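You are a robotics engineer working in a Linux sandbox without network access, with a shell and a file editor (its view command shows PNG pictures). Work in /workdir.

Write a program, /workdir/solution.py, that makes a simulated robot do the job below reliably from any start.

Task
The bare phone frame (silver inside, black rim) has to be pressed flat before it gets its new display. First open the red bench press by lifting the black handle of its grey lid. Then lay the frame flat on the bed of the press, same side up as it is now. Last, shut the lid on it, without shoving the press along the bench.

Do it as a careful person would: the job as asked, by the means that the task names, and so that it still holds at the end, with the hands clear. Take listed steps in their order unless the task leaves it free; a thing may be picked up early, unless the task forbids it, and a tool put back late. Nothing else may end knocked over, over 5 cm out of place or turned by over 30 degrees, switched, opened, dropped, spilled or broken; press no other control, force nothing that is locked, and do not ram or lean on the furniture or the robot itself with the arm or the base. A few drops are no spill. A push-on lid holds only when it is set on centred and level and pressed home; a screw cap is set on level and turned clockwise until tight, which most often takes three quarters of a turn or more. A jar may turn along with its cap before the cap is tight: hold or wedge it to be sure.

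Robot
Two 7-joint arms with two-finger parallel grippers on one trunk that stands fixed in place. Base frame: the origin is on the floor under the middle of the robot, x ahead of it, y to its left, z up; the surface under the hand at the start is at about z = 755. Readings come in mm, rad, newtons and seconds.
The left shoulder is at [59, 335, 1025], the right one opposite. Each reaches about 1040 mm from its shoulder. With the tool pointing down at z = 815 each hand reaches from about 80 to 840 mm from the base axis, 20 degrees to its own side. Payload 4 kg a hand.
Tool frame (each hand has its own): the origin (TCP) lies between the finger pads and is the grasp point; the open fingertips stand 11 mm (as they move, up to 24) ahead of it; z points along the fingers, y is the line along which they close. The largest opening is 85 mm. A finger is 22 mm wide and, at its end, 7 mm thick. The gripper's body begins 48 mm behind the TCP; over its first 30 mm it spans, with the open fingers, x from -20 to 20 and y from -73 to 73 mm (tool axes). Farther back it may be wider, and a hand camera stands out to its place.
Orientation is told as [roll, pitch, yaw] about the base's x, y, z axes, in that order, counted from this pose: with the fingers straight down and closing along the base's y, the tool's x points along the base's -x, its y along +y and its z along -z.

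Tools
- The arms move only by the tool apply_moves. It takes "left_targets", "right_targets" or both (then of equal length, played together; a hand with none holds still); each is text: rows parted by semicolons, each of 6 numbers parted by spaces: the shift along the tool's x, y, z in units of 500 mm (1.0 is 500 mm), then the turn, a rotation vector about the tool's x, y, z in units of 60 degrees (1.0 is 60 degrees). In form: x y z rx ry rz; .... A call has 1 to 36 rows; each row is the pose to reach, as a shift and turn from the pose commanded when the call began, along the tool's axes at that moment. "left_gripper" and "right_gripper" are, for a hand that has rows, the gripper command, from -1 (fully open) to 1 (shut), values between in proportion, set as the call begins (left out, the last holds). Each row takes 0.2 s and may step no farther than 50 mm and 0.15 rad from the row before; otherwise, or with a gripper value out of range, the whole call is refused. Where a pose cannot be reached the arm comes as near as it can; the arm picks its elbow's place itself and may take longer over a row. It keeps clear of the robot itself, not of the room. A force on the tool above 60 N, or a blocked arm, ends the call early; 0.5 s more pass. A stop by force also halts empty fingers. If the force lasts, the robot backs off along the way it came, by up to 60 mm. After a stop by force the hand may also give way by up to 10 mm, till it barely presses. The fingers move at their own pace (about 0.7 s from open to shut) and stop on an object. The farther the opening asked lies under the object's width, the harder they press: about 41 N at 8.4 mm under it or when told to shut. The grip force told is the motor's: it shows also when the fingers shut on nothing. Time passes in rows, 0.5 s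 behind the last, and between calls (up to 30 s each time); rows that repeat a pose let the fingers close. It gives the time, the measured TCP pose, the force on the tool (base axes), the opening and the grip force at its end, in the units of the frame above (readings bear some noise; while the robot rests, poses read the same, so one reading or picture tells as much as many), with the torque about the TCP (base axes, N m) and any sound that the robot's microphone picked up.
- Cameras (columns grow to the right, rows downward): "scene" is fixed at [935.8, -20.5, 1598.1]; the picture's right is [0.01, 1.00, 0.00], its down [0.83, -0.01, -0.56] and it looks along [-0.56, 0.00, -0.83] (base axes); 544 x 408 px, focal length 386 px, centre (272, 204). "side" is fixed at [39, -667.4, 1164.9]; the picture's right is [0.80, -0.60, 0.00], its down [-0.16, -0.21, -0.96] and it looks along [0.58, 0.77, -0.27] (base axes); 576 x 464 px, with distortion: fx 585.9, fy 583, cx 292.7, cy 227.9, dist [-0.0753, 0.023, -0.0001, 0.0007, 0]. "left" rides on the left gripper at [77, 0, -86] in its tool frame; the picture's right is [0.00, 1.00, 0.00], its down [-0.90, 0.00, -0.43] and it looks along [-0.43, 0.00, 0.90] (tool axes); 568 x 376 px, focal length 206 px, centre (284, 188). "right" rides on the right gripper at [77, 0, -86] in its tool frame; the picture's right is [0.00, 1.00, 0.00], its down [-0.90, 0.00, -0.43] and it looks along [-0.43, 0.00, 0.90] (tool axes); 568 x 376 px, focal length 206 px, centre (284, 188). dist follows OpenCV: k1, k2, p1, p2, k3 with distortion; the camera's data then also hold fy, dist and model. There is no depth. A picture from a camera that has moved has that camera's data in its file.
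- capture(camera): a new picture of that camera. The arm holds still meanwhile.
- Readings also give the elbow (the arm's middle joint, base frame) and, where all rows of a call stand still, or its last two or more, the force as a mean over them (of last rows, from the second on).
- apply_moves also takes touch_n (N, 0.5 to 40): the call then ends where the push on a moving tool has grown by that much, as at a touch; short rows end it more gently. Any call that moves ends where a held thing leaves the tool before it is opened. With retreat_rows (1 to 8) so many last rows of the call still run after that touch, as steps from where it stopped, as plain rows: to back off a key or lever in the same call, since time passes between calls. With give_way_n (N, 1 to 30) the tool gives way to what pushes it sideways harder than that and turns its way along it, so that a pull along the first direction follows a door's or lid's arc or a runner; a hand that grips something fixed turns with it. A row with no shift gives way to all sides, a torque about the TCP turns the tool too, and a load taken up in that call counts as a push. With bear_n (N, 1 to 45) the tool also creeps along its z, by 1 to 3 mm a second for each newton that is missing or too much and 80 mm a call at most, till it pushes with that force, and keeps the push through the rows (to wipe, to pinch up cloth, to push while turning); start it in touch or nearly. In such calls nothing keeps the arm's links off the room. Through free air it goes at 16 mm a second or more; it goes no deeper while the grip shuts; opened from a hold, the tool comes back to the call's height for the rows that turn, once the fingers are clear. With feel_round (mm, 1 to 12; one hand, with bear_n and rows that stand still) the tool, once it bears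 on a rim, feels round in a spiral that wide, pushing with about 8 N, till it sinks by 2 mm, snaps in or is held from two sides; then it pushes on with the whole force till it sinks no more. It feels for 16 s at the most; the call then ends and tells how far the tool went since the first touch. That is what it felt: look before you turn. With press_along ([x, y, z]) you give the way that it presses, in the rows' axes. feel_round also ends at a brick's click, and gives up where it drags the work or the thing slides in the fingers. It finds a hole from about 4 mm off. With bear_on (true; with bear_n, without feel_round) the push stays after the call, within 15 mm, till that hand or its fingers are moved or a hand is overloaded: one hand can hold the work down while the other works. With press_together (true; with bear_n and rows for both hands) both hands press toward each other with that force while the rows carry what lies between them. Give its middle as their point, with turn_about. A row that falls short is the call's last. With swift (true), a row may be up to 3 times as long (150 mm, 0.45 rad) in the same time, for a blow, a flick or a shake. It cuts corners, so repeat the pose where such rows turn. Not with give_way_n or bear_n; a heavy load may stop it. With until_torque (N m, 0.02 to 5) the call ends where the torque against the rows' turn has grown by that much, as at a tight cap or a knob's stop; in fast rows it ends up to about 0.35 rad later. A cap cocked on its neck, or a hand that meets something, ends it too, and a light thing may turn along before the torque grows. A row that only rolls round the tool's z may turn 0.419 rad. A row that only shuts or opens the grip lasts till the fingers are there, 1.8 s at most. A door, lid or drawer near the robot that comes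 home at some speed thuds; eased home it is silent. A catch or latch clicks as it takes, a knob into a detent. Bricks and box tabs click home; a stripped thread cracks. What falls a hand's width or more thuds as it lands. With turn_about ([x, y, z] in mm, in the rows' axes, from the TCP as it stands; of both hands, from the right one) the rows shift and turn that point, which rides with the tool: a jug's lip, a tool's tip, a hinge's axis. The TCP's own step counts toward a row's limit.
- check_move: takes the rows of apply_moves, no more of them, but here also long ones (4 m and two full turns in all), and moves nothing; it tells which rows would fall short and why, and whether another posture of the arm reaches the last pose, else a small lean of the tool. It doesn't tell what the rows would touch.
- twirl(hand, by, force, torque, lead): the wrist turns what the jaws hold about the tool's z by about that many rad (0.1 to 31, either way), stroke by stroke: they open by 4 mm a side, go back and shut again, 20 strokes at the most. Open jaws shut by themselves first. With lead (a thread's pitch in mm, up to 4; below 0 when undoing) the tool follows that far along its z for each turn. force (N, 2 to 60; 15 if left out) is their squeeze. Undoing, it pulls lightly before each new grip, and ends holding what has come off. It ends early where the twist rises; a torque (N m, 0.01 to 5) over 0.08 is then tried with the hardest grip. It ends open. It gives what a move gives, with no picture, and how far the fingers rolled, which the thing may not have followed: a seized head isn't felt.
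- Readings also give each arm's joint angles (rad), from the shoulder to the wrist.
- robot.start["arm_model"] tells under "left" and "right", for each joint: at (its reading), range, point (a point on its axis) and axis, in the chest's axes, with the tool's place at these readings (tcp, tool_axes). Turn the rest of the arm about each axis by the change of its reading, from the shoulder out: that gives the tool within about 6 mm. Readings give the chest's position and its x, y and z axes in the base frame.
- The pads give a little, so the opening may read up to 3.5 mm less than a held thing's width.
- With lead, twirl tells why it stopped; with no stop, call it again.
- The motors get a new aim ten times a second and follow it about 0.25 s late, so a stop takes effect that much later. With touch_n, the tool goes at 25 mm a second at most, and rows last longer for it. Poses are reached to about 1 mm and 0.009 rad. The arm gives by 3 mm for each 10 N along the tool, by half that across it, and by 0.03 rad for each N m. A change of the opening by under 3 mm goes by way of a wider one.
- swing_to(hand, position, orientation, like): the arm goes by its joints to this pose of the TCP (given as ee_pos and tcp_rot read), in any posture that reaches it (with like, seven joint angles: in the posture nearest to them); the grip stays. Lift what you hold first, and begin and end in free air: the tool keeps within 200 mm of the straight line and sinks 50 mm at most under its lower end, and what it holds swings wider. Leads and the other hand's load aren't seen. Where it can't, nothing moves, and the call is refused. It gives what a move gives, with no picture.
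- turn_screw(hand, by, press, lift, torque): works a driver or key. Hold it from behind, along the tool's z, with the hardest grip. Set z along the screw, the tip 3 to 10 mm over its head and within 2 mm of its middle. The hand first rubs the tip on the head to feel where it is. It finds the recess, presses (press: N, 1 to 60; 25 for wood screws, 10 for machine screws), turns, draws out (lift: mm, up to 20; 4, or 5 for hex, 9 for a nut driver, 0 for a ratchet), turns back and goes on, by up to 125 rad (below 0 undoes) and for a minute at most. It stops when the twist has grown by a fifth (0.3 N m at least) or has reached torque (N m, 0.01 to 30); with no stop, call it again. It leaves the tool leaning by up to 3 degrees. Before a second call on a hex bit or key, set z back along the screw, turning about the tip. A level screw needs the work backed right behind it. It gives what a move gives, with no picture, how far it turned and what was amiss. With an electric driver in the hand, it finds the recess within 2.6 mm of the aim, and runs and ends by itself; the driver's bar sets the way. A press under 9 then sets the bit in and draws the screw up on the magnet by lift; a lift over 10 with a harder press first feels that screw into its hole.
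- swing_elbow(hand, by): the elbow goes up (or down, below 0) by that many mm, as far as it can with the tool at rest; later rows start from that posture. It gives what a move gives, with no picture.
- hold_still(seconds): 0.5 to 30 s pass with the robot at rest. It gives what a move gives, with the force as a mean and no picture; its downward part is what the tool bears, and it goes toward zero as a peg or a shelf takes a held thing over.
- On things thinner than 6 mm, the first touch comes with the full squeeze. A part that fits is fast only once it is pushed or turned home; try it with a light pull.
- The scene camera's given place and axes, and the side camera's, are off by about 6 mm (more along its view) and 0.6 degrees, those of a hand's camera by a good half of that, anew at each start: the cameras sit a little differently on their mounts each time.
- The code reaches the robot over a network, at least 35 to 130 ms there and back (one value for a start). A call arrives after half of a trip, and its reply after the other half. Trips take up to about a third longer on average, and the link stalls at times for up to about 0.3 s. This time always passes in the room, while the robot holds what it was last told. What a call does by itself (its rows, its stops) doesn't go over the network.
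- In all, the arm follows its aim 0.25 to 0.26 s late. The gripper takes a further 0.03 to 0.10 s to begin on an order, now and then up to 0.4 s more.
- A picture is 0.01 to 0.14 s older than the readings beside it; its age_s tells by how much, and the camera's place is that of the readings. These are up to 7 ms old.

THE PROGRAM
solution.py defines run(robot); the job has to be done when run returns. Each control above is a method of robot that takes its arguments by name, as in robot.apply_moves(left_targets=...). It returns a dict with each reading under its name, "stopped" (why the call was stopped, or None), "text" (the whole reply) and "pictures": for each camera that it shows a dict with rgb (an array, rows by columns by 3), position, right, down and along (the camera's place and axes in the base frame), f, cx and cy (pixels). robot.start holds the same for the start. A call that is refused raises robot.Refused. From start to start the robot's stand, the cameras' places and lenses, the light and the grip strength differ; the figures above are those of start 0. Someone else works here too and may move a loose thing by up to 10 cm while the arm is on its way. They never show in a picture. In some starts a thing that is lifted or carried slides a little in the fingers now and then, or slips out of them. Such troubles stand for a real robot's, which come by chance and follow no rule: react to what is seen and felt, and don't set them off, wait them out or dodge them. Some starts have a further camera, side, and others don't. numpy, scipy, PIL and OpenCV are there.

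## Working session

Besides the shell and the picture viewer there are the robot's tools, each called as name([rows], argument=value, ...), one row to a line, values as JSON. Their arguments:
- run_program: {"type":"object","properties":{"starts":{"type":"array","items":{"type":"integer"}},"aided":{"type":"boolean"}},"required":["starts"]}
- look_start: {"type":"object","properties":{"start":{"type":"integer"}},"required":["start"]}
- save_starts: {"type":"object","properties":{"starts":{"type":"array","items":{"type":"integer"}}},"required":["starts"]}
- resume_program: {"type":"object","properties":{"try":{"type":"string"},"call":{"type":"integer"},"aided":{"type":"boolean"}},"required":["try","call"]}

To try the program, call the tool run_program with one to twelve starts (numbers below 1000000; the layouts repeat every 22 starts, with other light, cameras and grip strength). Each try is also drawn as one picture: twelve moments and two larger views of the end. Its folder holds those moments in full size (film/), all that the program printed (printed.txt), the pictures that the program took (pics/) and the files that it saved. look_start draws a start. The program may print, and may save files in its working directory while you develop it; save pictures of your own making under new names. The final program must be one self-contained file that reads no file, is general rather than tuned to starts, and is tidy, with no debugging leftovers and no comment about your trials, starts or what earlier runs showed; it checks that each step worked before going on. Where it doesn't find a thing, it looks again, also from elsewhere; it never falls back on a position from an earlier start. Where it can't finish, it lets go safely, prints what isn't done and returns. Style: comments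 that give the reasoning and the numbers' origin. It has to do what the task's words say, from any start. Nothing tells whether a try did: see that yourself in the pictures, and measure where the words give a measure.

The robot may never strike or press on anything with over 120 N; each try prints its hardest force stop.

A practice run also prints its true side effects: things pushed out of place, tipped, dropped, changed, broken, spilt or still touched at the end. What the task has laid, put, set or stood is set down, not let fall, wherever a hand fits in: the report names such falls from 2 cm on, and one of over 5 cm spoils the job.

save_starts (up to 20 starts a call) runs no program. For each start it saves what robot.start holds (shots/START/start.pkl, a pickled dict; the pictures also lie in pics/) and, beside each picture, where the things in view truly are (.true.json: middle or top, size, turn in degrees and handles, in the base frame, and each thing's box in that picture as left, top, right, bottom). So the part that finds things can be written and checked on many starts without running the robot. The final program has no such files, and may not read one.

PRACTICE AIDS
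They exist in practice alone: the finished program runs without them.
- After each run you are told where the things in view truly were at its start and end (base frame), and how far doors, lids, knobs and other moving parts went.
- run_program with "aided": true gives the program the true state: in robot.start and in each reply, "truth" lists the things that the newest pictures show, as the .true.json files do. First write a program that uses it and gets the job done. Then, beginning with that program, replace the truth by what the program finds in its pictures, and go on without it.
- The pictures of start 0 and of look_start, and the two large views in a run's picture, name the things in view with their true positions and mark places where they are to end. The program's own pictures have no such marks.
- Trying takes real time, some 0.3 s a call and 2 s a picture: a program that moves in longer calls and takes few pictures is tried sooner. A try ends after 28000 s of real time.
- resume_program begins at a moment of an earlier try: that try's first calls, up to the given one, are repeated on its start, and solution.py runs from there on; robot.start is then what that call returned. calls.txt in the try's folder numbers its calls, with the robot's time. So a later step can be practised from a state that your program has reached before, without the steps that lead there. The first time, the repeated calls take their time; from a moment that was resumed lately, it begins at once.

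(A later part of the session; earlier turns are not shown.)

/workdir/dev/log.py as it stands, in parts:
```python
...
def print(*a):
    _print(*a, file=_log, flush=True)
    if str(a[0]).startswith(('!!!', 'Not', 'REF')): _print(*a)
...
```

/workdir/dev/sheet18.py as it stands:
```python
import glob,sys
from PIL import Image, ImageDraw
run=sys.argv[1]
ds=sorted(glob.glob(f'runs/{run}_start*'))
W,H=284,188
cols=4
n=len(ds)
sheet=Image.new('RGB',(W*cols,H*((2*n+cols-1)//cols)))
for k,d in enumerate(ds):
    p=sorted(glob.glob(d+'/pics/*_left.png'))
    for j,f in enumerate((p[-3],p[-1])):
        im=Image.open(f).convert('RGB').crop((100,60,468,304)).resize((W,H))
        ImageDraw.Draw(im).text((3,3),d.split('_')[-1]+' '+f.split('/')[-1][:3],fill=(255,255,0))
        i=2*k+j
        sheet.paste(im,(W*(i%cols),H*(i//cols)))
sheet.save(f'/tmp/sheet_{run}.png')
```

```bash
cd /workdir && ls runs | tail -20 && python3 dev/sheet18.py 029; wc -l solution.py; for s in 2052 28 31337 40404 51515 62626 73737 84848 95959 106060 217171 328282; do echo -n "$s: "; awk '{printf "%s", ($4=="capture"?"C":"m")}' runs/029_start$s/calls.txt; echo; cat runs/029_start$s/printed.txt | head -5; done
```

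```text
027_start655
028_start2014
028_start2092
028_start2098
028_start2099
028_start2115
028_start25
028_start35
029_start106060
029_start2052
029_start217171
029_start28
029_start31337
029_start328282
029_start40404
029_start51515
029_start62626
029_start73737
029_start84848
029_start95959
940 solution.py
2052: mmCmCmCmmCmmCmmmmmmmmmmmCmCmCmmCmCmCmmmmmCmCmCmmmmmCmmCmmmmmmmCmmCmmCmmmmmmmmmmmCm
28: mmmmCmCmCmmCmmCmmmmmmmmmmmCmCmCmmCmCmCmmmmmCmCmCmmmmmCmmCmmmmmmmCmmCmmCmmmmmmmmmmmCm
31337: mmCmCmCmmCmmCmmmmmmmmmmmCmCmCmmCmCmCmmmmmCmmmCmmCmCmCmmmmmCmCmCmmmmmCmmCmmmmmmmCmmCmmCmmmmmmmmmmmCm
40404: mmCmCmCmmCmmCmmmmmmmmmmmCmCmCmmCmCmCmmmmmCmCmCmmmmmCmmCmmmmmmmCmmCmmCmmmmmmmmmmmCm
51515: mmCmCmCmmCmmCmmmmmmmmmmmCmCmCmmCmCmCmmmmmCmCmCmmmmmCmmCmmmmmmmCmmCmmCmmmmmmmmmmmCm
62626: mmCmCmCmmCmmCmmmmmmmmmmmCmCmCmmCmCmCmmmmmCmCmCmmmmmCmmCmmmmmmmCmmCmmCmmmmmmmmmmmCm
73737: mmCmCmCmmCmmCmmmmmmmmmmmCmCmCmmCmCmCmmmmmCmCmCmmmmmCmmCmmmmmmmCmmCmmCmmmmmmmmmmmCm
84848: mmCmCmCmmCmmCmmmmmmmmmmmCmCmCmmCmCmCmmmmmCmmmCmmCmCmCmmmmmCmCmCmmmmmCmmCmmmmmmmCmmCmmCmmmmmmmmmmmCm
95959: mmCmCmCmmCmmCmmmmmmmmmmmCmCmCmmCmCmCmmmmmCmCmCmmmmmCmmCmmmmmmmCmmCmmCmmmmmmmmmmmCm
106060: mmCmCmCmmCmmCmmmmmmmmmmmCmCmCmmCmCmCmmmmmCmCmCmmmmmCmmCmmmmmmmCmmCmmCmmmmmmmmmmmCm
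217171: mmCmCmCmmCmmCmmmmmmmmmmmCmCmCmmCmCmCmmmmmCmmmCmmCmCmCmmmmmCmmmCmmCmCmCmmmmCmmCmCmCmmmmmmmCmmCmCmCmmmmmCmCmmmCmmCmCmCmmmmmCmCmCmmmmmCmmCmmmmmmmCmmCmmCmmmmmmmmmmmCm
328282: mmCmCmCmmCmmCmmmmmmmmmmmCmCmCmmCmCmCmmmmmCmCmCmmmmmCmmCmmmmmmmCmmCmmCmmmmmmmmmmmCm
```

View /tmp/sheet_029.png

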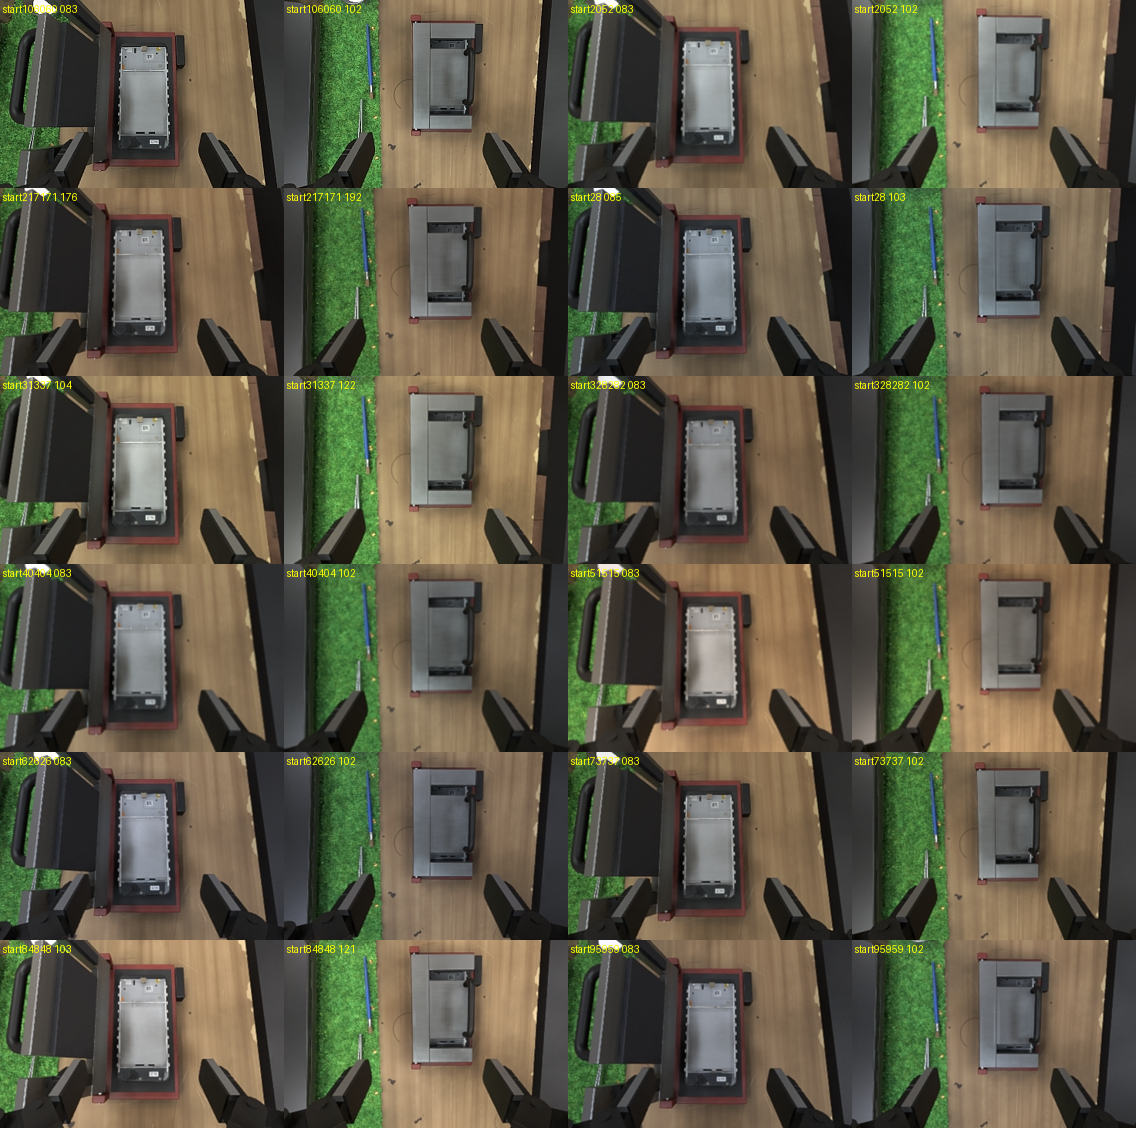

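```bash
cd /workdir && ls runs/029_start217171 runs/029_start217171/pics | head -100; cat runs/029_start217171/calls.txt | cut -c1-150 | sed -n 35,135p
```

```text
runs/029_start217171:
calls.txt
film
film.png
pics
printed.txt
solution.py

runs/029_start217171/pics:
000_left.json
000_left.png
000_right.json
000_right.png
000_scene.json
000_scene.png
000_side.json
000_side.png
004_left.json
004_left.png
006_left.json
006_left.png
009_left.json
009_left.png
012_left.json
012_left.png
016_left.json
016_left.png
032_left.json
032_left.png
034_left.json
034_left.png
037_left.json
037_left.png
041_left.json
041_left.png
043_left.json
043_left.png
046_left.json
046_left.png
053_left.json
053_left.png
058_left.json
058_left.png
062_left.json
062_left.png
064_left.json
064_left.png
067_left.json
067_left.png
074_left.json
074_left.png
079_left.json
079_left.png
083_left.json
083_left.png
086_left.json
086_left.png
088_left.json
088_left.png
094_left.json
094_left.png
098_left.json
098_left.png
100_left.json
100_left.png
103_left.json
103_left.png
112_left.json
112_left.png
116_left.json
116_left.png
118_left.json
118_left.png
120_left.json
120_left.png
127_left.json
127_left.png
129_left.json
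129_left.png
134_left.json
134_left.png
137_left.json
137_left.png
140_left.json
140_left.png
142_left.json
142_left.png
148_left.json
148_left.png
151_left.json
151_left.png
153_left.json
153_left.png
159_left.json
159_left.png
163_left.json
163_left.png
172_left.json
172_left.png
176_left.json
35 62.9 s apply_moves
36 62.9 s capture
37 63.8 s apply_moves
38 66.1 s apply_moves
39 66.8 s apply_moves
40 68.4 s apply_moves
41 69.3 s apply_moves
42 69.4 s capture
43 72.7 s apply_moves
44 74.6 s apply_moves
45 77.3 s apply_moves
46 77.3 s capture
47 79.6 s apply_moves
48 81.6 s apply_moves
49 81.7 s capture
50 85.3 s apply_moves
51 85.3 s capture
52 87.6 s apply_moves
53 87.7 s capture
54 88.8 s apply_moves
55 91.4 s apply_moves
56 92.1 s apply_moves
57 93.7 s apply_moves
58 94.8 s apply_moves
59 94.8 s capture
60 99.5 s apply_moves
61 100.9 s apply_moves
62 103.0 s apply_moves
63 103.0 s capture
64 106.0 s apply_moves
65 108.5 s apply_moves
66 108.5 s capture
67 113.5 s apply_moves
68 113.6 s capture
69 115.7 s apply_moves
70 115.8 s capture
71 117.4 s apply_moves
72 119.2 s apply_moves
73 120.6 s apply_moves
74 122.9 s apply_moves
75 122.9 s capture
76 125.8 s apply_moves
77 129.7 s apply_moves
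78 129.8 s capture
79 135.2 s apply_moves
80 135.3 s capture
81 138.0 s apply_moves
82 138.1 s capture
83 139.3 s apply_moves
84 141.7 s apply_moves
85 142.4 s apply_moves
86 143.8 s apply_moves
87 145.0 s apply_moves
88 146.2 s apply_moves
89 148.5 s apply_moves
90 148.6 s capture
91 150.6 s apply_moves
92 154.4 s apply_moves
93 154.4 s capture
94 158.4 s apply_moves
95 158.4 s capture
96 160.6 s apply_moves
97 160.6 s capture
98 161.6 s apply_moves
99 163.9 s apply_moves
100 164.7 s apply_moves
101 166.2 s apply_moves
102 167.2 s apply_moves
103 167.2 s capture
104 170.7 s apply_moves
105 170.7 s capture
106 179.6 s apply_moves
107 180.9 s apply_moves
108 182.3 s apply_moves
109 182.3 s capture
110 183.8 s apply_moves
111 186.5 s apply_moves
112 186.6 s capture
113 190.7 s apply_moves
114 190.7 s capture
115 193.0 s apply_moves
116 193.1 s capture
117 194.1 s apply_moves
118 196.3 s apply_moves
119 197.1 s apply_moves
120 198.8 s apply_moves
121 199.8 s apply_moves
122 199.8 s capture
123 201.3 s apply_moves
124 201.3 s capture
125 204.7 s apply_moves
126 204.8 s capture
127 205.9 s apply_moves
128 207.1 s apply_moves
129 208.6 s apply_moves
130 210.1 s apply_moves
131 211.3 s apply_moves
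132 211.4 s capture
133 212.9 s apply_moves
134 216.1 s apply_moves
135 216.2 s capture
```

```bash
cd /workdir && python3 - <<'E'
from PIL import Image, ImageDraw
import glob,os
fs=sorted(glob.glob('runs/029_start217171/pics/*_left.png'))
fs=[f for f in fs if 37<=int(os.path.basename(f)[:3])<=176]
print(len(fs))
W,H=284,188
cols=6
rows=(len(fs)+cols-1)//cols
S=Image.new('RGB',(W*cols,H*rows))
for i,f in enumerate(fs):
    im=Image.open(f).convert('RGB').resize((W,H))
    ImageDraw.Draw(im).text((3,3),os.path.basename(f)[:3],fill=(255,255,0))
    S.paste(im,((i%cols)*W,(i//cols)*H))
S.save('/tmp/s217.png')
E
sed -n 560,940p solution.py
```

```text
35
        return self.press.p[2] - HINGE_HEIGHT if self.press else BENCH_Z

    def travel(self, tool, opening):
        # The open lid stands 130 over the bench; this leaves the fingertips 25 over that.
        self.hand.travel(tool, self.bench + 180, opening)

    def look_from(self, tool):
        self.travel(tool, FULL_OPENING)
        return self.hand.look()

    def wide_views(self):
        """Pictures from one lookout after another, well over anything that stands on a bench."""
        for x, y in LOOKOUTS:
            # At a lean of 25 degrees the camera looks straight down.
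            yield self.look_from(shift(x, y, self.bench + 330) @ aim(90, 25))

    def room(self, tool):
        """The least distance from the open hand to the lid and its handle."""
        points = (self.press @ turn(Y, self.lid)).inverse().at(tool.at(HAND_POINTS))
        return min(np.linalg.norm(np.maximum(abs(points - middle) - half, 0), axis=1).min()
                   for middle, half in LID_BOXES)

    # ---- the press

    def press_in(self, view, near, lids, span=SEARCH_SPAN, slack=SLOPE_HELD):
        """The press in a view, where it is thought to be or else around there; or None."""
        def fits():
            for lid in lids:
                yield fit([view], press_edges(lid), near, slack, lid)
            for lid in lids:
                # Its outline is much the same from behind; but it stands to be worked from here.
                for guess in sweep(view, press_edges(lid), near.p, span, [near.p[2]], lid=lid,
                                   turned=60):
                    yield fit([view], press_edges(lid), guess, slack, lid)

        seen = best_of(fits(), CERTAIN)
        return seen if seen.quality > TRUSTED else None

    def find_press(self):
        """Look from afar, then from three sides. That also tells how the hand's camera sits."""
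        middle = shift(*WORK_AREA, BENCH_Z + HINGE_HEIGHT)
        for wide in self.wide_views():
            views, seen = [wide], self.press_in(wide, middle, [LID_EMPTY], WORK_SPAN)
            if not seen:
                continue
            for orientation in (aim(0), aim(90), aim(90, 40)):
                views.append(self.look_from(looking_at(seen.pose.at(BED.p), orientation, 165)))
                seen = self.press_in(views[-1], seen.pose, [LID_EMPTY]) or seen
            seen = fit(views, press_edges(LID_EMPTY), seen.pose, SLOPE_HELD, LID_EMPTY,
                       calibrate=True)
            if seen.quality > CERTAIN:
                self.press, self.hand.mount = seen.pose, seen.mount
                return
        raise Trouble("the press was not found")

    def see_press(self):
        """Look from over the hinge, where the handle shows at every angle of the lid."""
        for spot in ((-20, 0, 0), (-70, 0, 0), (-20, 50, 0), (-40, -40, 60)):
            view = self.look_from(looking_at(self.press.at(spot), self.press @ aim(90, 20), 170))
            view.cover = self.frame
            lids = [lid_angle(view, self.press), self.lid]
            seen = self.press_in(view, self.press, lids, slack=ON_ITS_PLANE)
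            if seen:
                moved = has_moved(self.press, seen.pose)
                self.press, self.lid = seen.pose, seen.lid
                if not moved:           # else it was seen from the side: look again
                    return
        raise Trouble("the press was lost from sight")

    def on_handle(self, lid):
        """The tool with its fingers round the handle's bar and the lid at this angle.

        The bar is round and rolls between the pads, so the hand need not turn with the lid. It
        leans just enough to keep the knuckles off it: 20 degrees forward, then 20 back.
        """
        lean = np.interp(lid, (LID_EMPTY, LID_OPEN), (-20, 20))
        bar = Pose((self.press @ turn(Y, lid) @ HANDLE).p, self.press.R)
        return bar @ turn(Y, lean) @ aim(90) @ shift(0, 0, -8)

    def lead_lid(self, begin, end, step, **options):
        """Lead the held handle along its arc, by step degrees to a row."""
        angles = np.linspace(begin, end, int(abs(end - begin) / step) + 2)
        poses = [self.on_handle(angle) for angle in angles]
        return self.hand.play(poses[1:], start=poses[0], **options)

    def swing_lid(self, end):
        """Take the handle, lead the lid to one end of its way and let go."""
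        hand, grasp = self.hand, self.on_handle(self.lid)
        self.travel(grasp @ shift(0, 0, -30), HANDLE_OPENING)
        hand.approach(grasp)
        self.holding = "lid"
        # 4.3 under the bar's width gives some 20 N: firm, yet the bar can roll.
        hand.grip(2 * HANDLE_RADIUS - 4.3)
        if hand.opening < 2 * HANDLE_RADIUS - 2.5:
            raise Trouble("the fingers missed the handle")
        # Ease the lid off and ease it home, until its stop or the frame takes it. The touch
        # stays far below the 30 N or so that would slide the press.
        first, last = np.clip([self.lid, end], 7, LID_OPEN - 10)
        if not (self.lead_lid(self.lid, first, 1) and self.lead_lid(first, last, 4)):
            raise Trouble("the lid did not follow")
        self.lead_lid(last, end, 0.5, touch_n=6)
        self.let_go()

    def open_lid(self):
        """True if a look shows the lid open; if not, open it."""
        if not self.press:
            self.find_press()
        self.see_press()
        if self.lid > LID_OPEN - 8:
            return True
        self.swing_lid(LID_OPEN)
        return False

    def shut_lid(self):
        """True if a look shows the lid shut on the frame; if it is open, shut it."""
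        self.see_press()
        # On the flat frame the lid lies level. On the bare bed it sinks 4.3 degrees lower;
        # then the frame has been moved away meanwhile and must be fetched again.
        if self.lid < LID_EMPTY + 1.3:
            self.repeat(self.lay_frame, *FRAME_TRIES)
        elif self.lid < 2:
            return True
        self.swing_lid(LID_EMPTY)
        return False

    # ---- the frame

    def frame_in(self, view, near, span=SEARCH_SPAN):
        """The frame in a view: where it is thought to be, flat nearby, or leaning; or None."""
        # It may lie on the bench or on something as high as the press. The fit mends an error
        # of some 7 in height and 10 degrees in slope, hence the steps between the guesses.
        heights = self.bench + FRAME_HEIGHT + np.array([0, 13, 26, 39])

        def guesses():
            yield near
            yield from sweep(view, FRAME_PLATE, near.p, span, [near.p[2], *heights])
            for slope in (turn(X, 18), turn(X, 36), turn(Y, 15)):
                for height in heights[1:]:
                    yield from sweep(view, FRAME_PLATE, near.p, span, [height], slope)[:2]

        seen = best_of((fit_frame(view, guess) for guess in guesses()), CERTAIN)
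        return seen.pose if seen.quality > TRUSTED and seen.pose.p[2] > self.bench - 15 else None

    def find_frame(self):
        """Look closely where the frame last was, or else where a wide view shows it."""
        def places():
            yield self.frame
            for wide in self.wide_views():
                yield self.frame_in(wide, shift(*WORK_AREA, self.bench), WORK_SPAN)

        for place in filter(None, places()):
            # From 110 away the frame fills half the picture, and still shows if it has moved.
            tool = looking_at(place.p, aim(90, 35), 110)
            while self.room(tool) < 15:
                tool = tool.moved(10 * Z)
            seen = self.frame_in(self.look_from(tool), place)
            if seen:
                if self.frame and has_moved(self.frame, seen):
                    self.misses = 0
                self.frame = seen
                return
        raise Trouble("the frame was not found")

    def pinch(self):
        """How to hold the frame across its width, in its own axes; None if there is no way.

        Leaning the hand along the frame keeps both fingertips level, brings the wrist nearer
        to the shoulder and has the camera look straight down on what it holds. After a miss
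        the fingers try another spot, two of their widths along.
        """
        if abs(self.frame.roll) > STEEPEST_ROLL:
            return None
        # Of the two ways to lean, take the one towards the left shoulder.
        heading = 0 if (self.frame.yaw - 45) % 360 < 180 else 180
        for along in (0, -45, 45)[self.misses:]:
            for lean in (35, 25, 45, 15):
                pinch = turn(Z, heading) @ shift(along, 0, -FRAME_HEIGHT) @ aim(0, lean)
                tools = [fingertips(self.frame @ shift(0, 0, height) @ pinch, PINCH_OPENING)
                         for height in (0, 15, 40)]
                reached = distance(within_reach(tools[1]), tools[1]) == 0
                if reached and min(map(self.room, tools)) > LEAST_ROOM:
                    return pinch
        return None

    def pick_up(self, pinch):
        """Grip the frame, looking at it twice more on the way down."""
        hand = self.hand

        def tool(height):
            return fingertips(self.frame @ shift(0, 0, height) @ pinch, PINCH_OPENING)

        self.misses += 1        # until the pinch has worked
        for height in (50, 15):
            hand.approach(within_reach(tool(height)), opening=PINCH_OPENING)
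            seen = self.frame_in(hand.look(), self.frame)
            if not seen or has_moved(self.frame, seen):
                raise Trouble("the frame has moved")
            self.frame = seen
        hand.approach(tool(12))
        # Feel for the surface under the frame. Beside a rolled frame, the outer corner of the
        # lower finger meets it early, and closing takes that corner away from it.
        hand.move(tool(-5), step=2, touch_n=3)
        rise = np.tan(np.radians(abs(self.frame.roll)))
        gap = (PINCH_OPENING - FRAME_WIDTH) / 2
        height = (hand.pose.p - tool(0).p) @ self.frame.R[:, 2] - gap * rise
        if height > 3 + FINGER_THICKNESS * rise:
            raise Trouble("the fingers landed on something beside the frame")
        # The fingertips advance as they close; they are to end just off that surface.
        advance = tips_ahead(FRAME_WIDTH - 2) - tips_ahead(PINCH_OPENING)
        hand.move(tool(height + 0.8) @ shift(0, 0, -advance))
        self.holding, self.laid = "frame", False
        hand.grip(0)
        self.in_hand = hand.pose.inverse() @ self.frame
        if not self.still_held():
            raise Trouble("the fingers missed the frame")
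        self.misses = self.setbacks = 0

    def still_held(self):
        return abs(self.hand.opening - FRAME_WIDTH) < 4

    def carry(self, *places, **options):
        """Take the held frame through these poses, and see how it then lies in the fingers."""
        hand = self.hand
        tools = [within_reach(place @ self.in_hand.inverse()) for place in places]
        arrived = hand.move(*tools, **options)
        self.frame = hand.pose @ self.in_hand
        if not arrived or not self.still_held():
            raise Trouble("the frame slipped out or met something")
        seen = self.frame_in(hand.look(), self.frame)
        if not seen:
            raise Trouble("the frame does not show in the fingers")
        self.frame, self.in_hand = seen, hand.pose.inverse() @ seen

    def bring_to_bed(self):
        """Carry the frame low, round the open lid, so that a slip leaves it unhurt and face up."""
        def place(x, y, underside):
            end = 90 if self.in_hand.R[0, 0] < 0 else -90       # the hand is to lean to the left
            return self.press @ shift(x, y, underside + FRAME_HEIGHT) @ turn(Z, end)

        self.carry(self.frame.moved(8 * Z), step=5)
        x, y, z = self.press.inverse().at(self.frame.p)
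        # 5 over the hinge clears the body of the press and the small things on a bench; 12 over
        # the bed clears its edge even if the frame hangs a few degrees askew.
        height, low = max(z - FRAME_HEIGHT, 5), BED.p[2] + 12
        way = [self.frame.moved((height + FRAME_HEIGHT - z) * Z), place(x, y, height)]
        if x > BED.p[0] + 10:
            # Pass on the right, with 30 between the lid and the leaning hand: a brush would
            # tip the lid shut. Until then keep 150 behind the hinge, as the handle reaches back
            # 70 and the knuckles 73 forward. Tall things may stand farther out, so the bend
            # begins no more than 100 before that.
            way.append(place(min(x, 250), y, height))
            y = min(y, -190)
            while self.room(place(20, y, low) @ self.in_hand.inverse()) < 30:
                y -= 5
            way.append(place(min(x, 150), y, height))
        self.carry(*way, place(SET_DOWN, y, low), step=20)
        self.carry(place(SET_DOWN, 0, low), step=15, touch_n=8)
        self.hand.approach(place(SET_DOWN, 0, low - 6) @ self.in_hand.inverse())
        self.laid = self.still_held()
        self.let_go()

    def drag(self):
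        """Slide a frame that cannot be pinched to a better place, under the shut fingertips."""
        hand, frame = self.hand, self.frame
        to_shoulder = unit((SHOULDER - frame.p) * [1, 1, 0])
        heading, off_middle = np.degrees(np.arctan2(to_shoulder[1], to_shoulder[0])), 15
        if abs(frame.roll) > 12:
            # It leans on something. Pressed at its upper edge it tips level, and slides onto that.
            way = 55 * np.sign(frame.roll) * frame.R[:, 1]
            heading, off_middle = 45 + (frame.yaw - 45) % 180, 22
        elif self.misses and self.setbacks < 6:
            # It lies close between things. Lengthwise, away from the press, it pushes none of them.
            way = max(60 * frame.R[:, 0], -60 * frame.R[:, 0],
                      key=lambda way: distance(frame.moved(way), self.press))
        elif self.misses or np.linalg.norm(frame.p - SHOULDER) < ARM_REACH:
            # The lid or a long thing is in the fingers' way. A short slide pushes nothing far.
            way = -25 * self.press.R[:, 0]
        else:
            way = 50 * to_shoulder
        spot = Pose(frame.p + off_middle * unit(way))
        way = np.linalg.norm(way) * unit(way * [1, 1, 0])
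        for heading in (heading, 90, 45):
            tool = fingertips(spot @ aim(heading, 30), 0)
            if min(self.room(tool), self.room(tool.moved(way))) > LEAST_ROOM:
                break
        else:
            raise Trouble("the frame lies too near the lid")
        self.misses = 0
        self.travel(tool.moved(20 * Z), 0)
        if hand.move(tool.moved(-25 * Z), step=3, touch_n=4):
            raise Trouble("the fingertips did not meet the frame")
        hand.move(hand.pose.moved(way), step=3, bear_n=4, press_along=list(-Z @ hand.pose.R))
        self.frame = frame.moved(way)

    def push_home(self, frame):
        """Push the frame, told in the bed's axes, to the bed's middle with two fingers set apart.

        That also squares it. The fingertips run at half the frame's height, since the arm
        keeps its height to about 2.
        """
        bed, opening = self.press @ BED, 60
        end = shift(-(FRAME_WIDTH + FINGER_WIDTH) / 2, frame.p[1], FRAME_HEIGHT / 2)
        # Begin 8 before the frame, and farther where it lies askew.
        begin = end.moved((frame.p[0] - 8 - 45 * abs(frame.R[0, 0])) * X)
        begin, end = (bed @ place @ aim(0) @ shift(0, 0, -tips_ahead(opening))
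                      for place in (begin, end))
        self.travel(begin, opening)
        self.hand.move(end, step=3, touch_n=6)
        self.hand.move(self.hand.pose.moved(-5 * bed.R[:, 0]))
        self.frame = bed @ Pose((0, *frame.p[1:]), frame.R)

    def lay_frame(self):
        """True if a look shows the frame in its place; if not, do the thing that it needs next."""
        if not self.open_lid():
            return False
        self.find_frame()
        frame = (self.press @ BED).inverse() @ self.frame
        (x, y, z), askew = frame.p, abs(frame.yaw % 180 - 90)
        # The bed has 7 to spare across the frame and 12 along it; half of that may be used.
        in_line = (abs(z - FRAME_HEIGHT) < 6 and frame.tilt < 5
                   and -45 < x < 7 and abs(y) < 6 and askew < 12)
        pinch = None if in_line and self.laid else self.pinch()
        if pinch:
            self.pick_up(pinch)
            self.bring_to_bed()
        elif not in_line:
            self.drag()
        elif x < -3 or askew > 2:
            self.push_home(frame)
        else:
            return True
        return False

    # ---- the whole

    def let_go(self):
        """Put down whatever is held, open the fingers just enough and draw back."""
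        hand = self.hand
        if self.holding == "frame":
            if self.still_held():
                hand.move(hand.pose.moved((self.bench - hand.pose.p[2]) * Z), step=5, touch_n=3)
                self.frame = hand.pose @ self.in_hand
            if hand.opening > FRAME_WIDTH / 2:
                hand.grip(min(hand.opening + 7, FULL_OPENING))
        elif self.holding == "lid":
            hand.grip(HANDLE_OPENING)
            hand.move(hand.pose @ shift(0, 0, -30), step=10)
        self.holding = None

    def repeat(self, step, rounds, patience):
        """Do a step until it reports success. After trouble, let go and begin it anew."""
        self.setbacks = 0
        for _ in range(rounds):
            try:
                self.hand.untwist()
                if step():
                    return
            except (Trouble, self.robot.Refused) as trouble:
                self.let_go()
                self.setbacks += 1
                if self.setbacks >= patience:
                    raise Trouble(trouble)
        raise Trouble("it did not come right")


def run(robot):
    job = Job(robot)
    steps = [("open the lid", job.open_lid, *LID_TRIES),
             ("lay the frame on the bed", job.lay_frame, *FRAME_TRIES),
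             ("shut the lid on the frame", job.shut_lid, *LID_TRIES)]
    # The right hand waits in front of its own shoulder, out of the left one's way.
    Hand(robot, "right").move(shift(380, -420, 1100) @ DOWN)
    while steps:
        try:
            job.repeat(*steps[0][1:])
        except Trouble as why:
            print(f"Not done: {', '.join(step[0] for step in steps)} ({why}).")
            break
        steps.pop(0)
    # Done or not, the hand is empty by now; it ends well over everything.
    job.hand.move(within_reach(job.hand.pose.moved(80 * Z)))
```

View /tmp/s217.png

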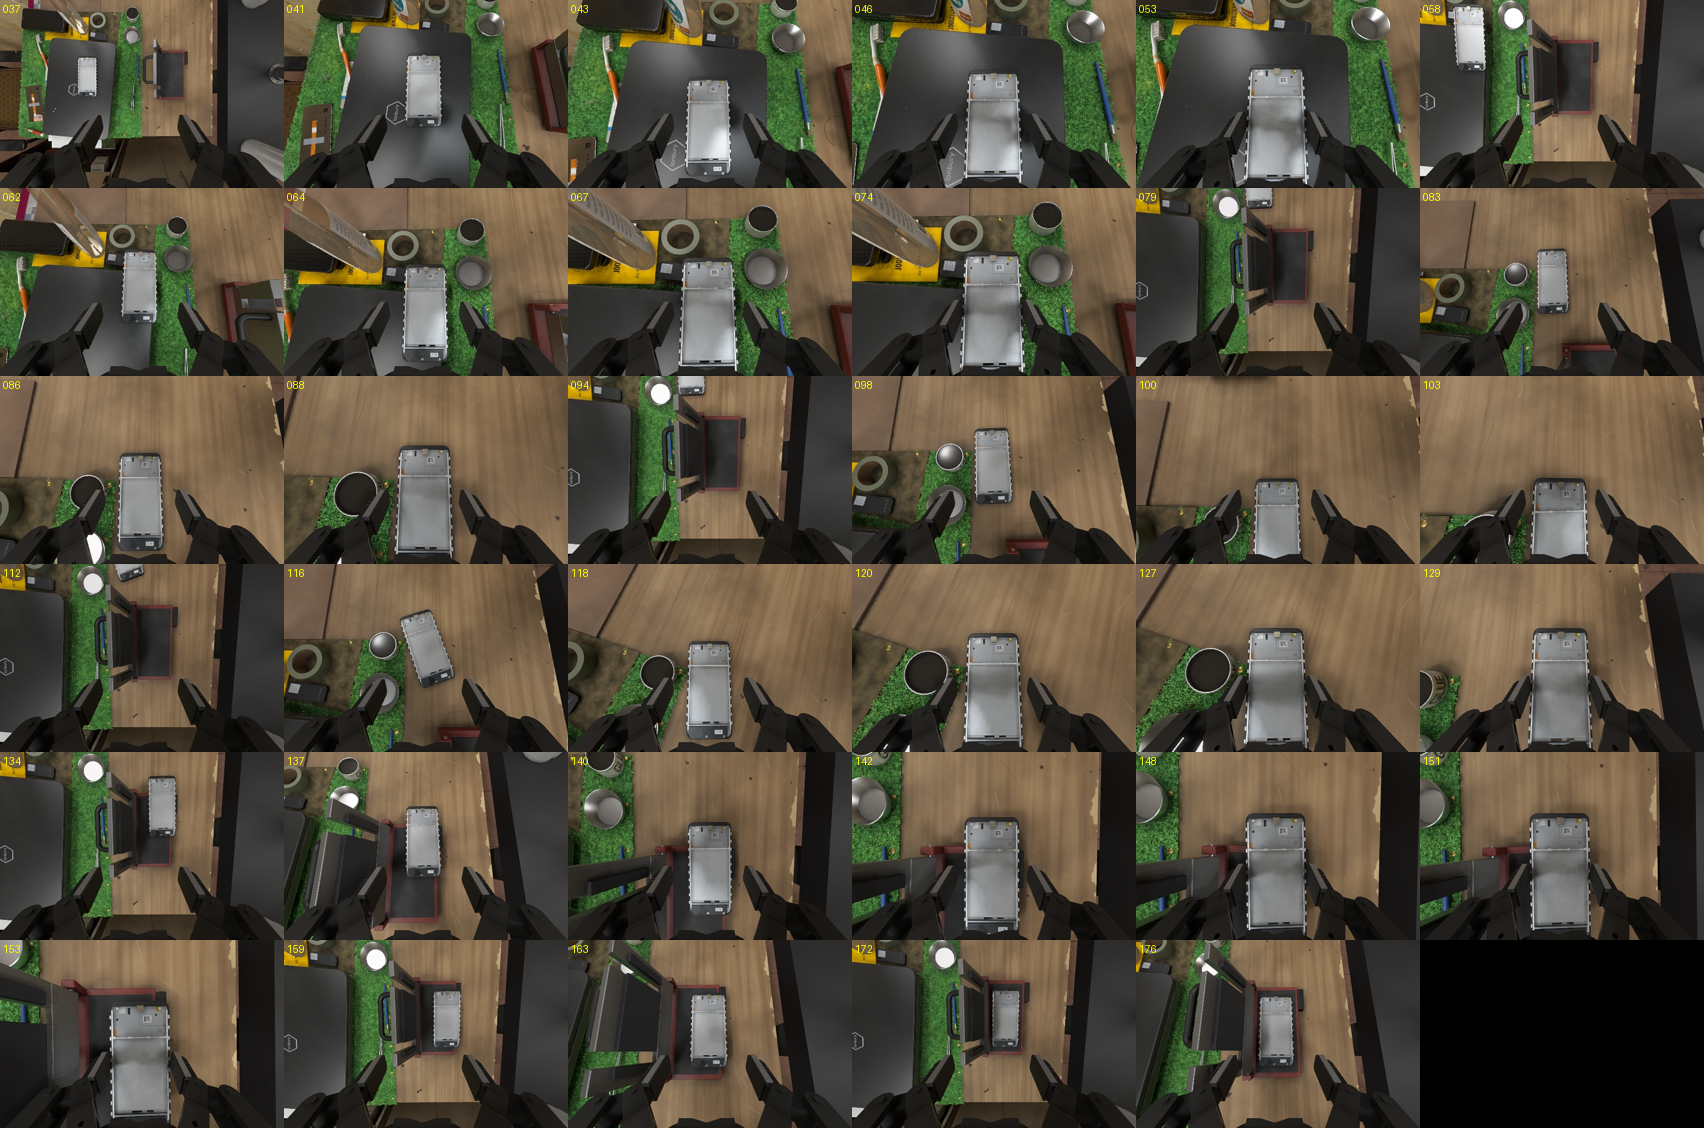

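```bash
cd /workdir && python3 - <<'E'
from PIL import Image, ImageDraw
import glob,os
W,H=284,188
S=Image.new('RGB',(W*6,H*2))
for r,s in enumerate((31337,84848)):
    fs=sorted(glob.glob(f'runs/029_start{s}/pics/*_left.png'))
    fs=[f for f in fs if 45<=int(os.path.basename(f)[:3])][:6]
    for i,f in enumerate(fs):
        im=Image.open(f).convert('RGB').resize((W,H))
        ImageDraw.Draw(im).text((3,3),f"{s} "+os.path.basename(f)[:3],fill=(255,255,0))
        S.paste(im,(i*W,r*H))
S.save('/tmp/s2.png')
E
sed -n 1,330p solution.py
```

```text
"""Open the bench press, lay the phone frame on its bed and shut the lid on it.

The left hand does the work, and its camera does the looking: it comes close enough to place
things to about a millimetre, by matching models of their edges. Each step looks, does what the
look calls for and looks again, so a slip or a moved thing only costs another round.

Lengths are in mm, angles in degrees and forces in N.
"""
from collections import namedtuple
from contextlib import suppress

import cv2
import numpy as np
from scipy.ndimage import map_coordinates
from scipy.spatial.transform import Rotation

X, Y, Z = np.eye(3)


class Trouble(Exception):
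    """A step that cannot be finished; the text says why."""


# ------------------------------------------------------------------------------ geometry

class Pose:
    """A place and an orientation; a @ b is b, told in the axes of a."""

    def __init__(self, p=(0, 0, 0), R=np.eye(3)):
        self.p, self.R = np.array(p, float), R

    def __matmul__(self, other):
        return Pose(self.at(other.p), self.R @ other.R)

    def at(self, points):
        return np.asarray(points) @ self.R.T + self.p

    def inverse(self):
        return Pose(-self.p @ self.R, self.R.T)

    def moved(self, by):
        """The same orientation, shifted in the outer axes."""
        return Pose(self.p + by, self.R)

    @property
    def yaw(self):
        return np.degrees(np.arctan2(self.R[1, 0], self.R[0, 0]))

    @property
    def roll(self):
        """The slope of its y axis."""
        return np.degrees(np.arcsin(self.R[2, 1]))

    @property
    def tilt(self):
        return np.degrees(np.arccos(np.clip(self.R[2, 2], -1, 1)))

    @property
    def rotvec(self):
        return Rotation.from_matrix(self.R).as_rotvec(degrees=True)


def turn(axis, degrees=1.0):
    return Pose(R=Rotation.from_rotvec(np.multiply(axis, degrees), degrees=True).as_matrix())


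def shift(x, y, z):
    return Pose((x, y, z))


def distance(a, b):
    return np.linalg.norm(a.p - b.p)


def unit(vector):
    return vector / np.linalg.norm(vector)


# -------------------------------------------------------------- the things and the gripper
# Sizes were measured in close pictures of the things themselves. No place is assumed.

BENCH_Z = 755           # from the robot's description; only a first guess for the search

# Axes of the press: origin in the middle of the hinge, x from the handle's side to the
# back, y along the hinge, z up. The lid turns about y.
HINGE_HEIGHT = 37       # over the bench
BED = shift(-53.5, 0, -18)                   # middle of the dark mat, which is 85 x 179
HANDLE = shift(-82, 0, 37.5)                 # middle of its bar, with the lid level
HANDLE_RADIUS = 5
# Boxes round the lid and round its handle: middle and half size.
LID_BOXES = (((-46, 0, -3), (50, 87, 8)), ((-82, 0, 24), (5, 42, 19)))
LID_EMPTY, LID_OPEN = -4.3, 110              # resting on the bare bed; at its back stop

# Axes of the phone frame: origin in the middle of its top, x towards its black end piece.
FRAME_LENGTH, FRAME_WIDTH, FRAME_HEIGHT = 154, 70, 6
PLATE_MIDDLE = -6       # the silver plate runs from x = -69.8 to 57.8

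FINGER_WIDTH, FINGER_THICKNESS, FULL_OPENING = 22, 7, 85     # from the robot's description


def tips_ahead(opening):
    """How far the fingertips stand ahead of the TCP: 11 open, 24 shut, on 57.5 mm links."""
    return np.sqrt(57.5 ** 2 - (opening / 2 - 5.5) ** 2) - 33


# An edge model has a row for each sample: point (3), direction (3), channel, radius and
# whether it rides on the lid. Seen from above, the channel is higher left of the direction.
WHITE, RED, BRIGHT = 0, 1, 2


def edge(start, end, channel, z=0, spacing=8, radius=0, on_lid=False):
    start, end = np.append(start, z), np.append(end, z)
    length = np.linalg.norm(end - start)
    count = max(1, round(length / spacing))
    return np.array([[*(start + (end - start) * (k + 0.5) / count), *((end - start) / length),
                      channel, radius, on_lid] for k in range(count)])


def outline(corners, channel, closed=True, **options):
    ends = corners[1:] + corners[:1] if closed else corners[1:]
    return np.vstack([edge(a, b, channel, **options) for a, b in zip(corners, ends)])


def box(x0, x1, y0, y1):
    return [(x0, y0), (x1, y0), (x1, y1), (x0, y1)]


def frame_details():
    """Rails with ten teeth each, the plate's ends, a cross rib, two slots and a label."""
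    parts = [edge((-69.8, 28), (-69.8, 7), WHITE, spacing=4),
             edge((-69.8, -5), (-69.8, -28), WHITE, spacing=4),
             edge((57.8, -28), (57.8, 26), WHITE, spacing=6),
             edge((-34.6, 27), (-34.6, -25), WHITE), edge((-33, -25), (-33, 27), WHITE),
             edge((52.6, 8), (52.6, 15), WHITE, spacing=3),
             edge((52.6, -9), (52.6, 1), WHITE, spacing=3),
             outline(box(63.3, 69.1, 8.3, 20), WHITE, spacing=3)]
    for tooth in -57.7 + 12.4 * np.arange(10):
        for x, y in ((tooth, 34.9), (tooth - 6.2, 33)):
            parts += [edge((x - 1, -y), (x + 1, -y), WHITE), edge((x + 1, y), (x - 1, y), WHITE)]
    return np.vstack(parts)


FRAME_PLATE = outline(box(-69.8, 57.8, -33.5, 33.5), WHITE)
FRAME_DETAILS = frame_details()
PRESS_BASE = outline([(-15, 99.7), (-102.6, 99.7), (-102.6, -99.7), (-15, -99.7)], RED,
                     closed=False, z=-21)
PRESS_MAT = outline(box(-96, -11, -89.6, 89.6)[::-1], RED, z=-18)
PRESS_LID = outline([(4, -86.4), (4, 86.4), (-95, 86.4), (-95, 63), (-23.3, 63), (-23.3, 46.7),
                     (-95, 46.7), (-95, -46.7), (-23.3, -46.7), (-23.3, -63), (-95, -63),
                     (-95, -86.4)], WHITE, z=5, on_lid=True)
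PRESS_HANDLE = outline([(HANDLE.p[0], -28), (HANDLE.p[0], 28)], BRIGHT, z=HANDLE.p[2],
                       spacing=5, radius=HANDLE_RADIUS, on_lid=True)


def press_edges(lid):
    """What shows of the press from above with its lid at this angle."""
    return np.vstack([PRESS_BASE, PRESS_HANDLE] + [PRESS_LID] * int(lid < 40)
                     + [PRESS_MAT] * int(lid > 80))


def placed(edges, pose, lid=0):
    """The samples' points and directions in the base frame."""
    swung, on_lid = pose @ turn(Y, lid), edges[:, 8:] > 0
    return (np.where(on_lid, swung.at(edges[:, :3]), pose.at(edges[:, :3])),
            np.where(on_lid, edges[:, 3:6] @ swung.R.T, edges[:, 3:6] @ pose.R.T))


# -------------------------------------------------------------------------------- vision

class View:
    """One picture from the hand's camera, with the hand's pose and opening at that time."""

    def __init__(self, picture, mount, tool, opening):
        axes = np.column_stack([picture["right"], picture["down"], picture["along"]])
        self.told = Pose(picture["position"], Rotation.from_matrix(axes).as_matrix())
        self.mount, self.tool, self.opening = mount, tool, opening
        self.focal = np.array([picture["f"], picture.get("fy", picture["f"])])
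        self.centre = np.array([picture["cx"], picture["cy"]]) - 0.5    # counted in array indices
        self.dist = picture.get("dist")
        self.cover = None       # the pose of a phone frame that hides what lies under it
        rgb = cv2.GaussianBlur(np.float32(picture["rgb"]), (0, 0), 0.7)
        red, green, white = rgb[..., 0], rgb[..., 1], rgb.min(axis=2)
        self.size = np.array(red.shape[::-1])
        # Plain values place an edge without bias; logarithms make contrast the same in any light.
        self.plain = [white, red - green, green]
        self.log = [np.log(white + 10), np.log((red + 10) / (green + 10)), np.log(green + 10)]
        # 5 grey levels stand clear of the grain left after the blur; dim edges rise by less.
        self.least_rise = np.clip(np.median(green) / 16, 2, 5)

    def project(self, points, mount=None):
        """The points' pixels, and the pixels that one mm covers there."""
        local = (self.told @ (mount or self.mount)).inverse().at(points)
        depth = np.maximum(local[..., 2], 1)
        x, y = np.clip(local[..., 0] / depth, -2, 2), np.clip(local[..., 1] / depth, -2, 2)
        if self.dist is not None:
            k1, k2, p1, p2, k3 = self.dist
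            r2 = np.minimum(x * x + y * y, 1)
            gain = 1 + r2 * (k1 + r2 * (k2 + r2 * k3))
            x, y = (x * gain + 2 * p1 * x * y + p2 * (r2 + 2 * x * x),
                    y * gain + 2 * p2 * x * y + p1 * (r2 + 2 * y * y))
        return np.stack([x, y], axis=-1) * self.focal + self.centre, self.focal[0] / depth

    def shows(self, points):
        """Which points lie in the picture, and not behind the gripper or the covering frame."""
        def crossing(pose, axis, level):
            """Whether and where the lines of sight cross a plane, told in the pose's axes."""
            eye, ends = pose.inverse().at(self.told.p), pose.inverse().at(points)
            part = (level - eye[axis]) / (ends[:, axis] - eye[axis] + 1e-9)
            return (part > 0) & (part < 1), (eye + part[:, None] * (ends - eye)).T

        pixels = self.project(points)[0]
        seen = np.all((pixels > 3) & (pixels < self.size - 4), axis=1)
        # The gripper is taken as three slices, each with a margin of a few mm round it.
        for level in (-FINGER_WIDTH / 2, 0, FINGER_WIDTH / 2 + 3):
            crosses, (_, y, z) = crossing(self.tool, 0, level)
            out, back = abs(y) - self.opening / 2, tips_ahead(self.opening) - z
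            finger = (back > -2) & (out > -1.5) & (out < FINGER_THICKNESS + 4)
            links = (back > 33) & (out > 30 - back) & (out < 45)
            palm = (z < -40) & (abs(y) < 80)
            seen &= ~(crosses & (finger | links | palm))
        if self.cover:
            crosses, (x, y, _) = crossing(self.cover, 2, 0)
            seen &= ~(crosses & (abs(x) < FRAME_LENGTH / 2 + 4) & (abs(y) < FRAME_WIDTH / 2 + 4))
        return seen

    def trace(self, edges, pose, lid):
        """Where the samples should show, and the way in which their channel should rise."""
        points, directions = placed(edges, pose, lid)
        pixels, scale = self.project(points)
        ahead = self.project(points + directions)[0] - pixels
        normals = ahead[:, ::-1] * [1, -1] / (np.linalg.norm(ahead, axis=1)[:, None] + 1e-9)
        return pixels + normals * (edges[:, 7] * scale)[:, None], normals, self.shows(points)

    @staticmethod
    def profiles(channels, edges, pixels, normals, offsets):
        """Each sample's channel, read across its edge."""
        spots = pixels[:, None] + normals[:, None] * np.asarray(offsets)[:, None]
        values = [map_coordinates(channel, [spots[..., 1], spots[..., 0]], order=1, mode="nearest")
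                  for channel in channels]
        return np.choose(edges[:, 6:7].astype(int), values)

    def contrast(self, edges, pose, lid=0):
        """For each sample that shows, the rise of its channel across it (0.1 is a tenth)."""
        pixels, normals, seen = self.trace(edges, pose, lid)
        low, high = self.profiles(self.log, edges, pixels, normals, [-1.25, 1.25]).T
        return (high - low)[seen]

    def find(self, edges, pose, lid, reach):
        """The steepest rise within reach (pixels) of each sample: where, and whether it is one."""
        pixels, normals, seen = self.trace(edges, pose, lid)
        offsets = np.arange(-reach - 0.75, reach + 0.76, 0.25)
        values = self.profiles(self.plain, edges, pixels, normals, offsets)
        rises, offsets = values[:, 6:] - values[:, :-6], offsets[3:-3]
        best = np.argmax(rises * (1 - 0.4 * (offsets / reach) ** 2), axis=1)
        seen &= values.min(axis=1) < 245        # where glare burns the picture out, nothing shows
        found = seen & (abs(offsets[best]) < reach) & (rises.max(axis=1) > self.least_rise)
        return pixels + normals * offsets[best][:, None], normals, found, seen


def sweep(view, edges, around, span, heights, slope=Pose(), lid=0, turned=180):
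    """The three poses within span of a place at which the edges show best, the best first.

    The view is laid out on the planes of the model, so that one pass of array shifts scores
    every place at once. Each sample counts up to a contrast of 0.4 and no more: a whole
    outline then beats a few strong edges. Steps of 4 mm and 5 degrees suit the fit's reach.
    """
    cell, margin = 4, 36        # 36 cells hold the press, which reaches 143 mm from its origin
    count = 2 * round(span / cell) + 1
    steps = cell * (np.arange(count + 2 * margin) - count // 2 - margin)
    grid = np.stack(np.broadcast_arrays(around[0] + steps[:, None], around[1] + steps, 0), axis=-1)
    edges = edges[edges[:, 7] == 0][::2]
    points, directions = placed(edges, slope, lid)
    across = 4.5 * np.cross(Z, directions)
    layers = list(zip(edges[:, 6].astype(int), 10 * np.round(points[:, 2] / 10)))
    best, where = np.zeros((count, count), np.float32), np.zeros((count, count, 2))
    for height in heights:
        plans = {}
        for channel, z in set(layers):
            pixels, scale = view.project(grid + (height + z) * Z)
            blurred = cv2.GaussianBlur(view.log[channel], (0, 0), 0.4 * cell * np.median(scale))
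            plans[channel, z] = cv2.remap(blurred, np.float32(pixels), None, cv2.INTER_LINEAR,
                                          borderMode=cv2.BORDER_REPLICATE)
        for yaw in range(-turned, turned, 5):
            highs, lows = (np.rint(turn(Z, yaw).at(points + side) / cell).astype(int) + margin
                           for side in (across, -across))
            score = sum(np.clip(plans[layer][a:a + count, b:b + count]
                                - plans[layer][c:c + count, d:d + count], -0.4, 0.4)
                        for layer, (a, b, _), (c, d, _) in zip(layers, highs, lows))
            where[score > best] = height, yaw
            best = np.maximum(best, score)
    peaks = np.argwhere(best == cv2.dilate(best, np.ones((15, 15))))
    return [Pose(grid[i + margin, j + margin] + where[i, j, 0] * Z) @ turn(Z, where[i, j, 1])
            @ slope for i, j in sorted(peaks, key=lambda peak: -best[tuple(peak)])[:3]]


Fit = namedtuple("Fit", "pose lid mount quality")

# How far a fit may stray: shifts along and turns about the thing's own axes; 0 holds it.
SLOPE_HELD = (20, 20, 20, 0, 0, 10)
ON_ITS_PLANE = (20, 20, 0, 0, 0, 10)
ANY_WAY = (20, 20, 20, 5, 5, 10)
MOUNT_ERROR = (3, 3, 3, 0.35, 0.35, 0.35)    # from the robot's description


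def fit(views, edges, pose, slack, lid=0, reaches=(8, 5, 3, 2, 1.5), calibrate=False):
    """Draw the model onto the edges in the views, seeking them ever nearer.

    The lid's angle is fitted along where the model has a lid, and with calibrate so is the
    error of the camera's mount. The quality is the share of the samples in sight that lie on
    an edge; it is taken for both directions of edges, and the worse counts, because a model
    that has slid along its length still matches all its long edges.
    """
    slack = np.r_[slack, 5 * edges[:, 8].max(), np.multiply(MOUNT_ERROR, calibrate)]
    free, told_mount = slack > 0, views[0].mount

    def state(values):
        change = np.zeros(len(slack))
        change[free] = values * slack[free]
        return (pose @ Pose(change[:3]) @ turn(change[3:6]), lid + change[6],
                told_mount @ Pose(change[7:10]) @ turn(change[10:]))

    def misses(values, targets):
        new_pose, new_lid, mount = state(values)
        points, result = placed(edges, new_pose, new_lid)[0], []
        for view, (spots, normals, found, _) in zip(views, targets):
            pixels, scale = view.project(points, mount)
            miss = np.sum((pixels - spots) * normals, axis=1) + edges[:, 7] * scale
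            result.append(np.where(found, miss, 0))
        return np.array(result)
```

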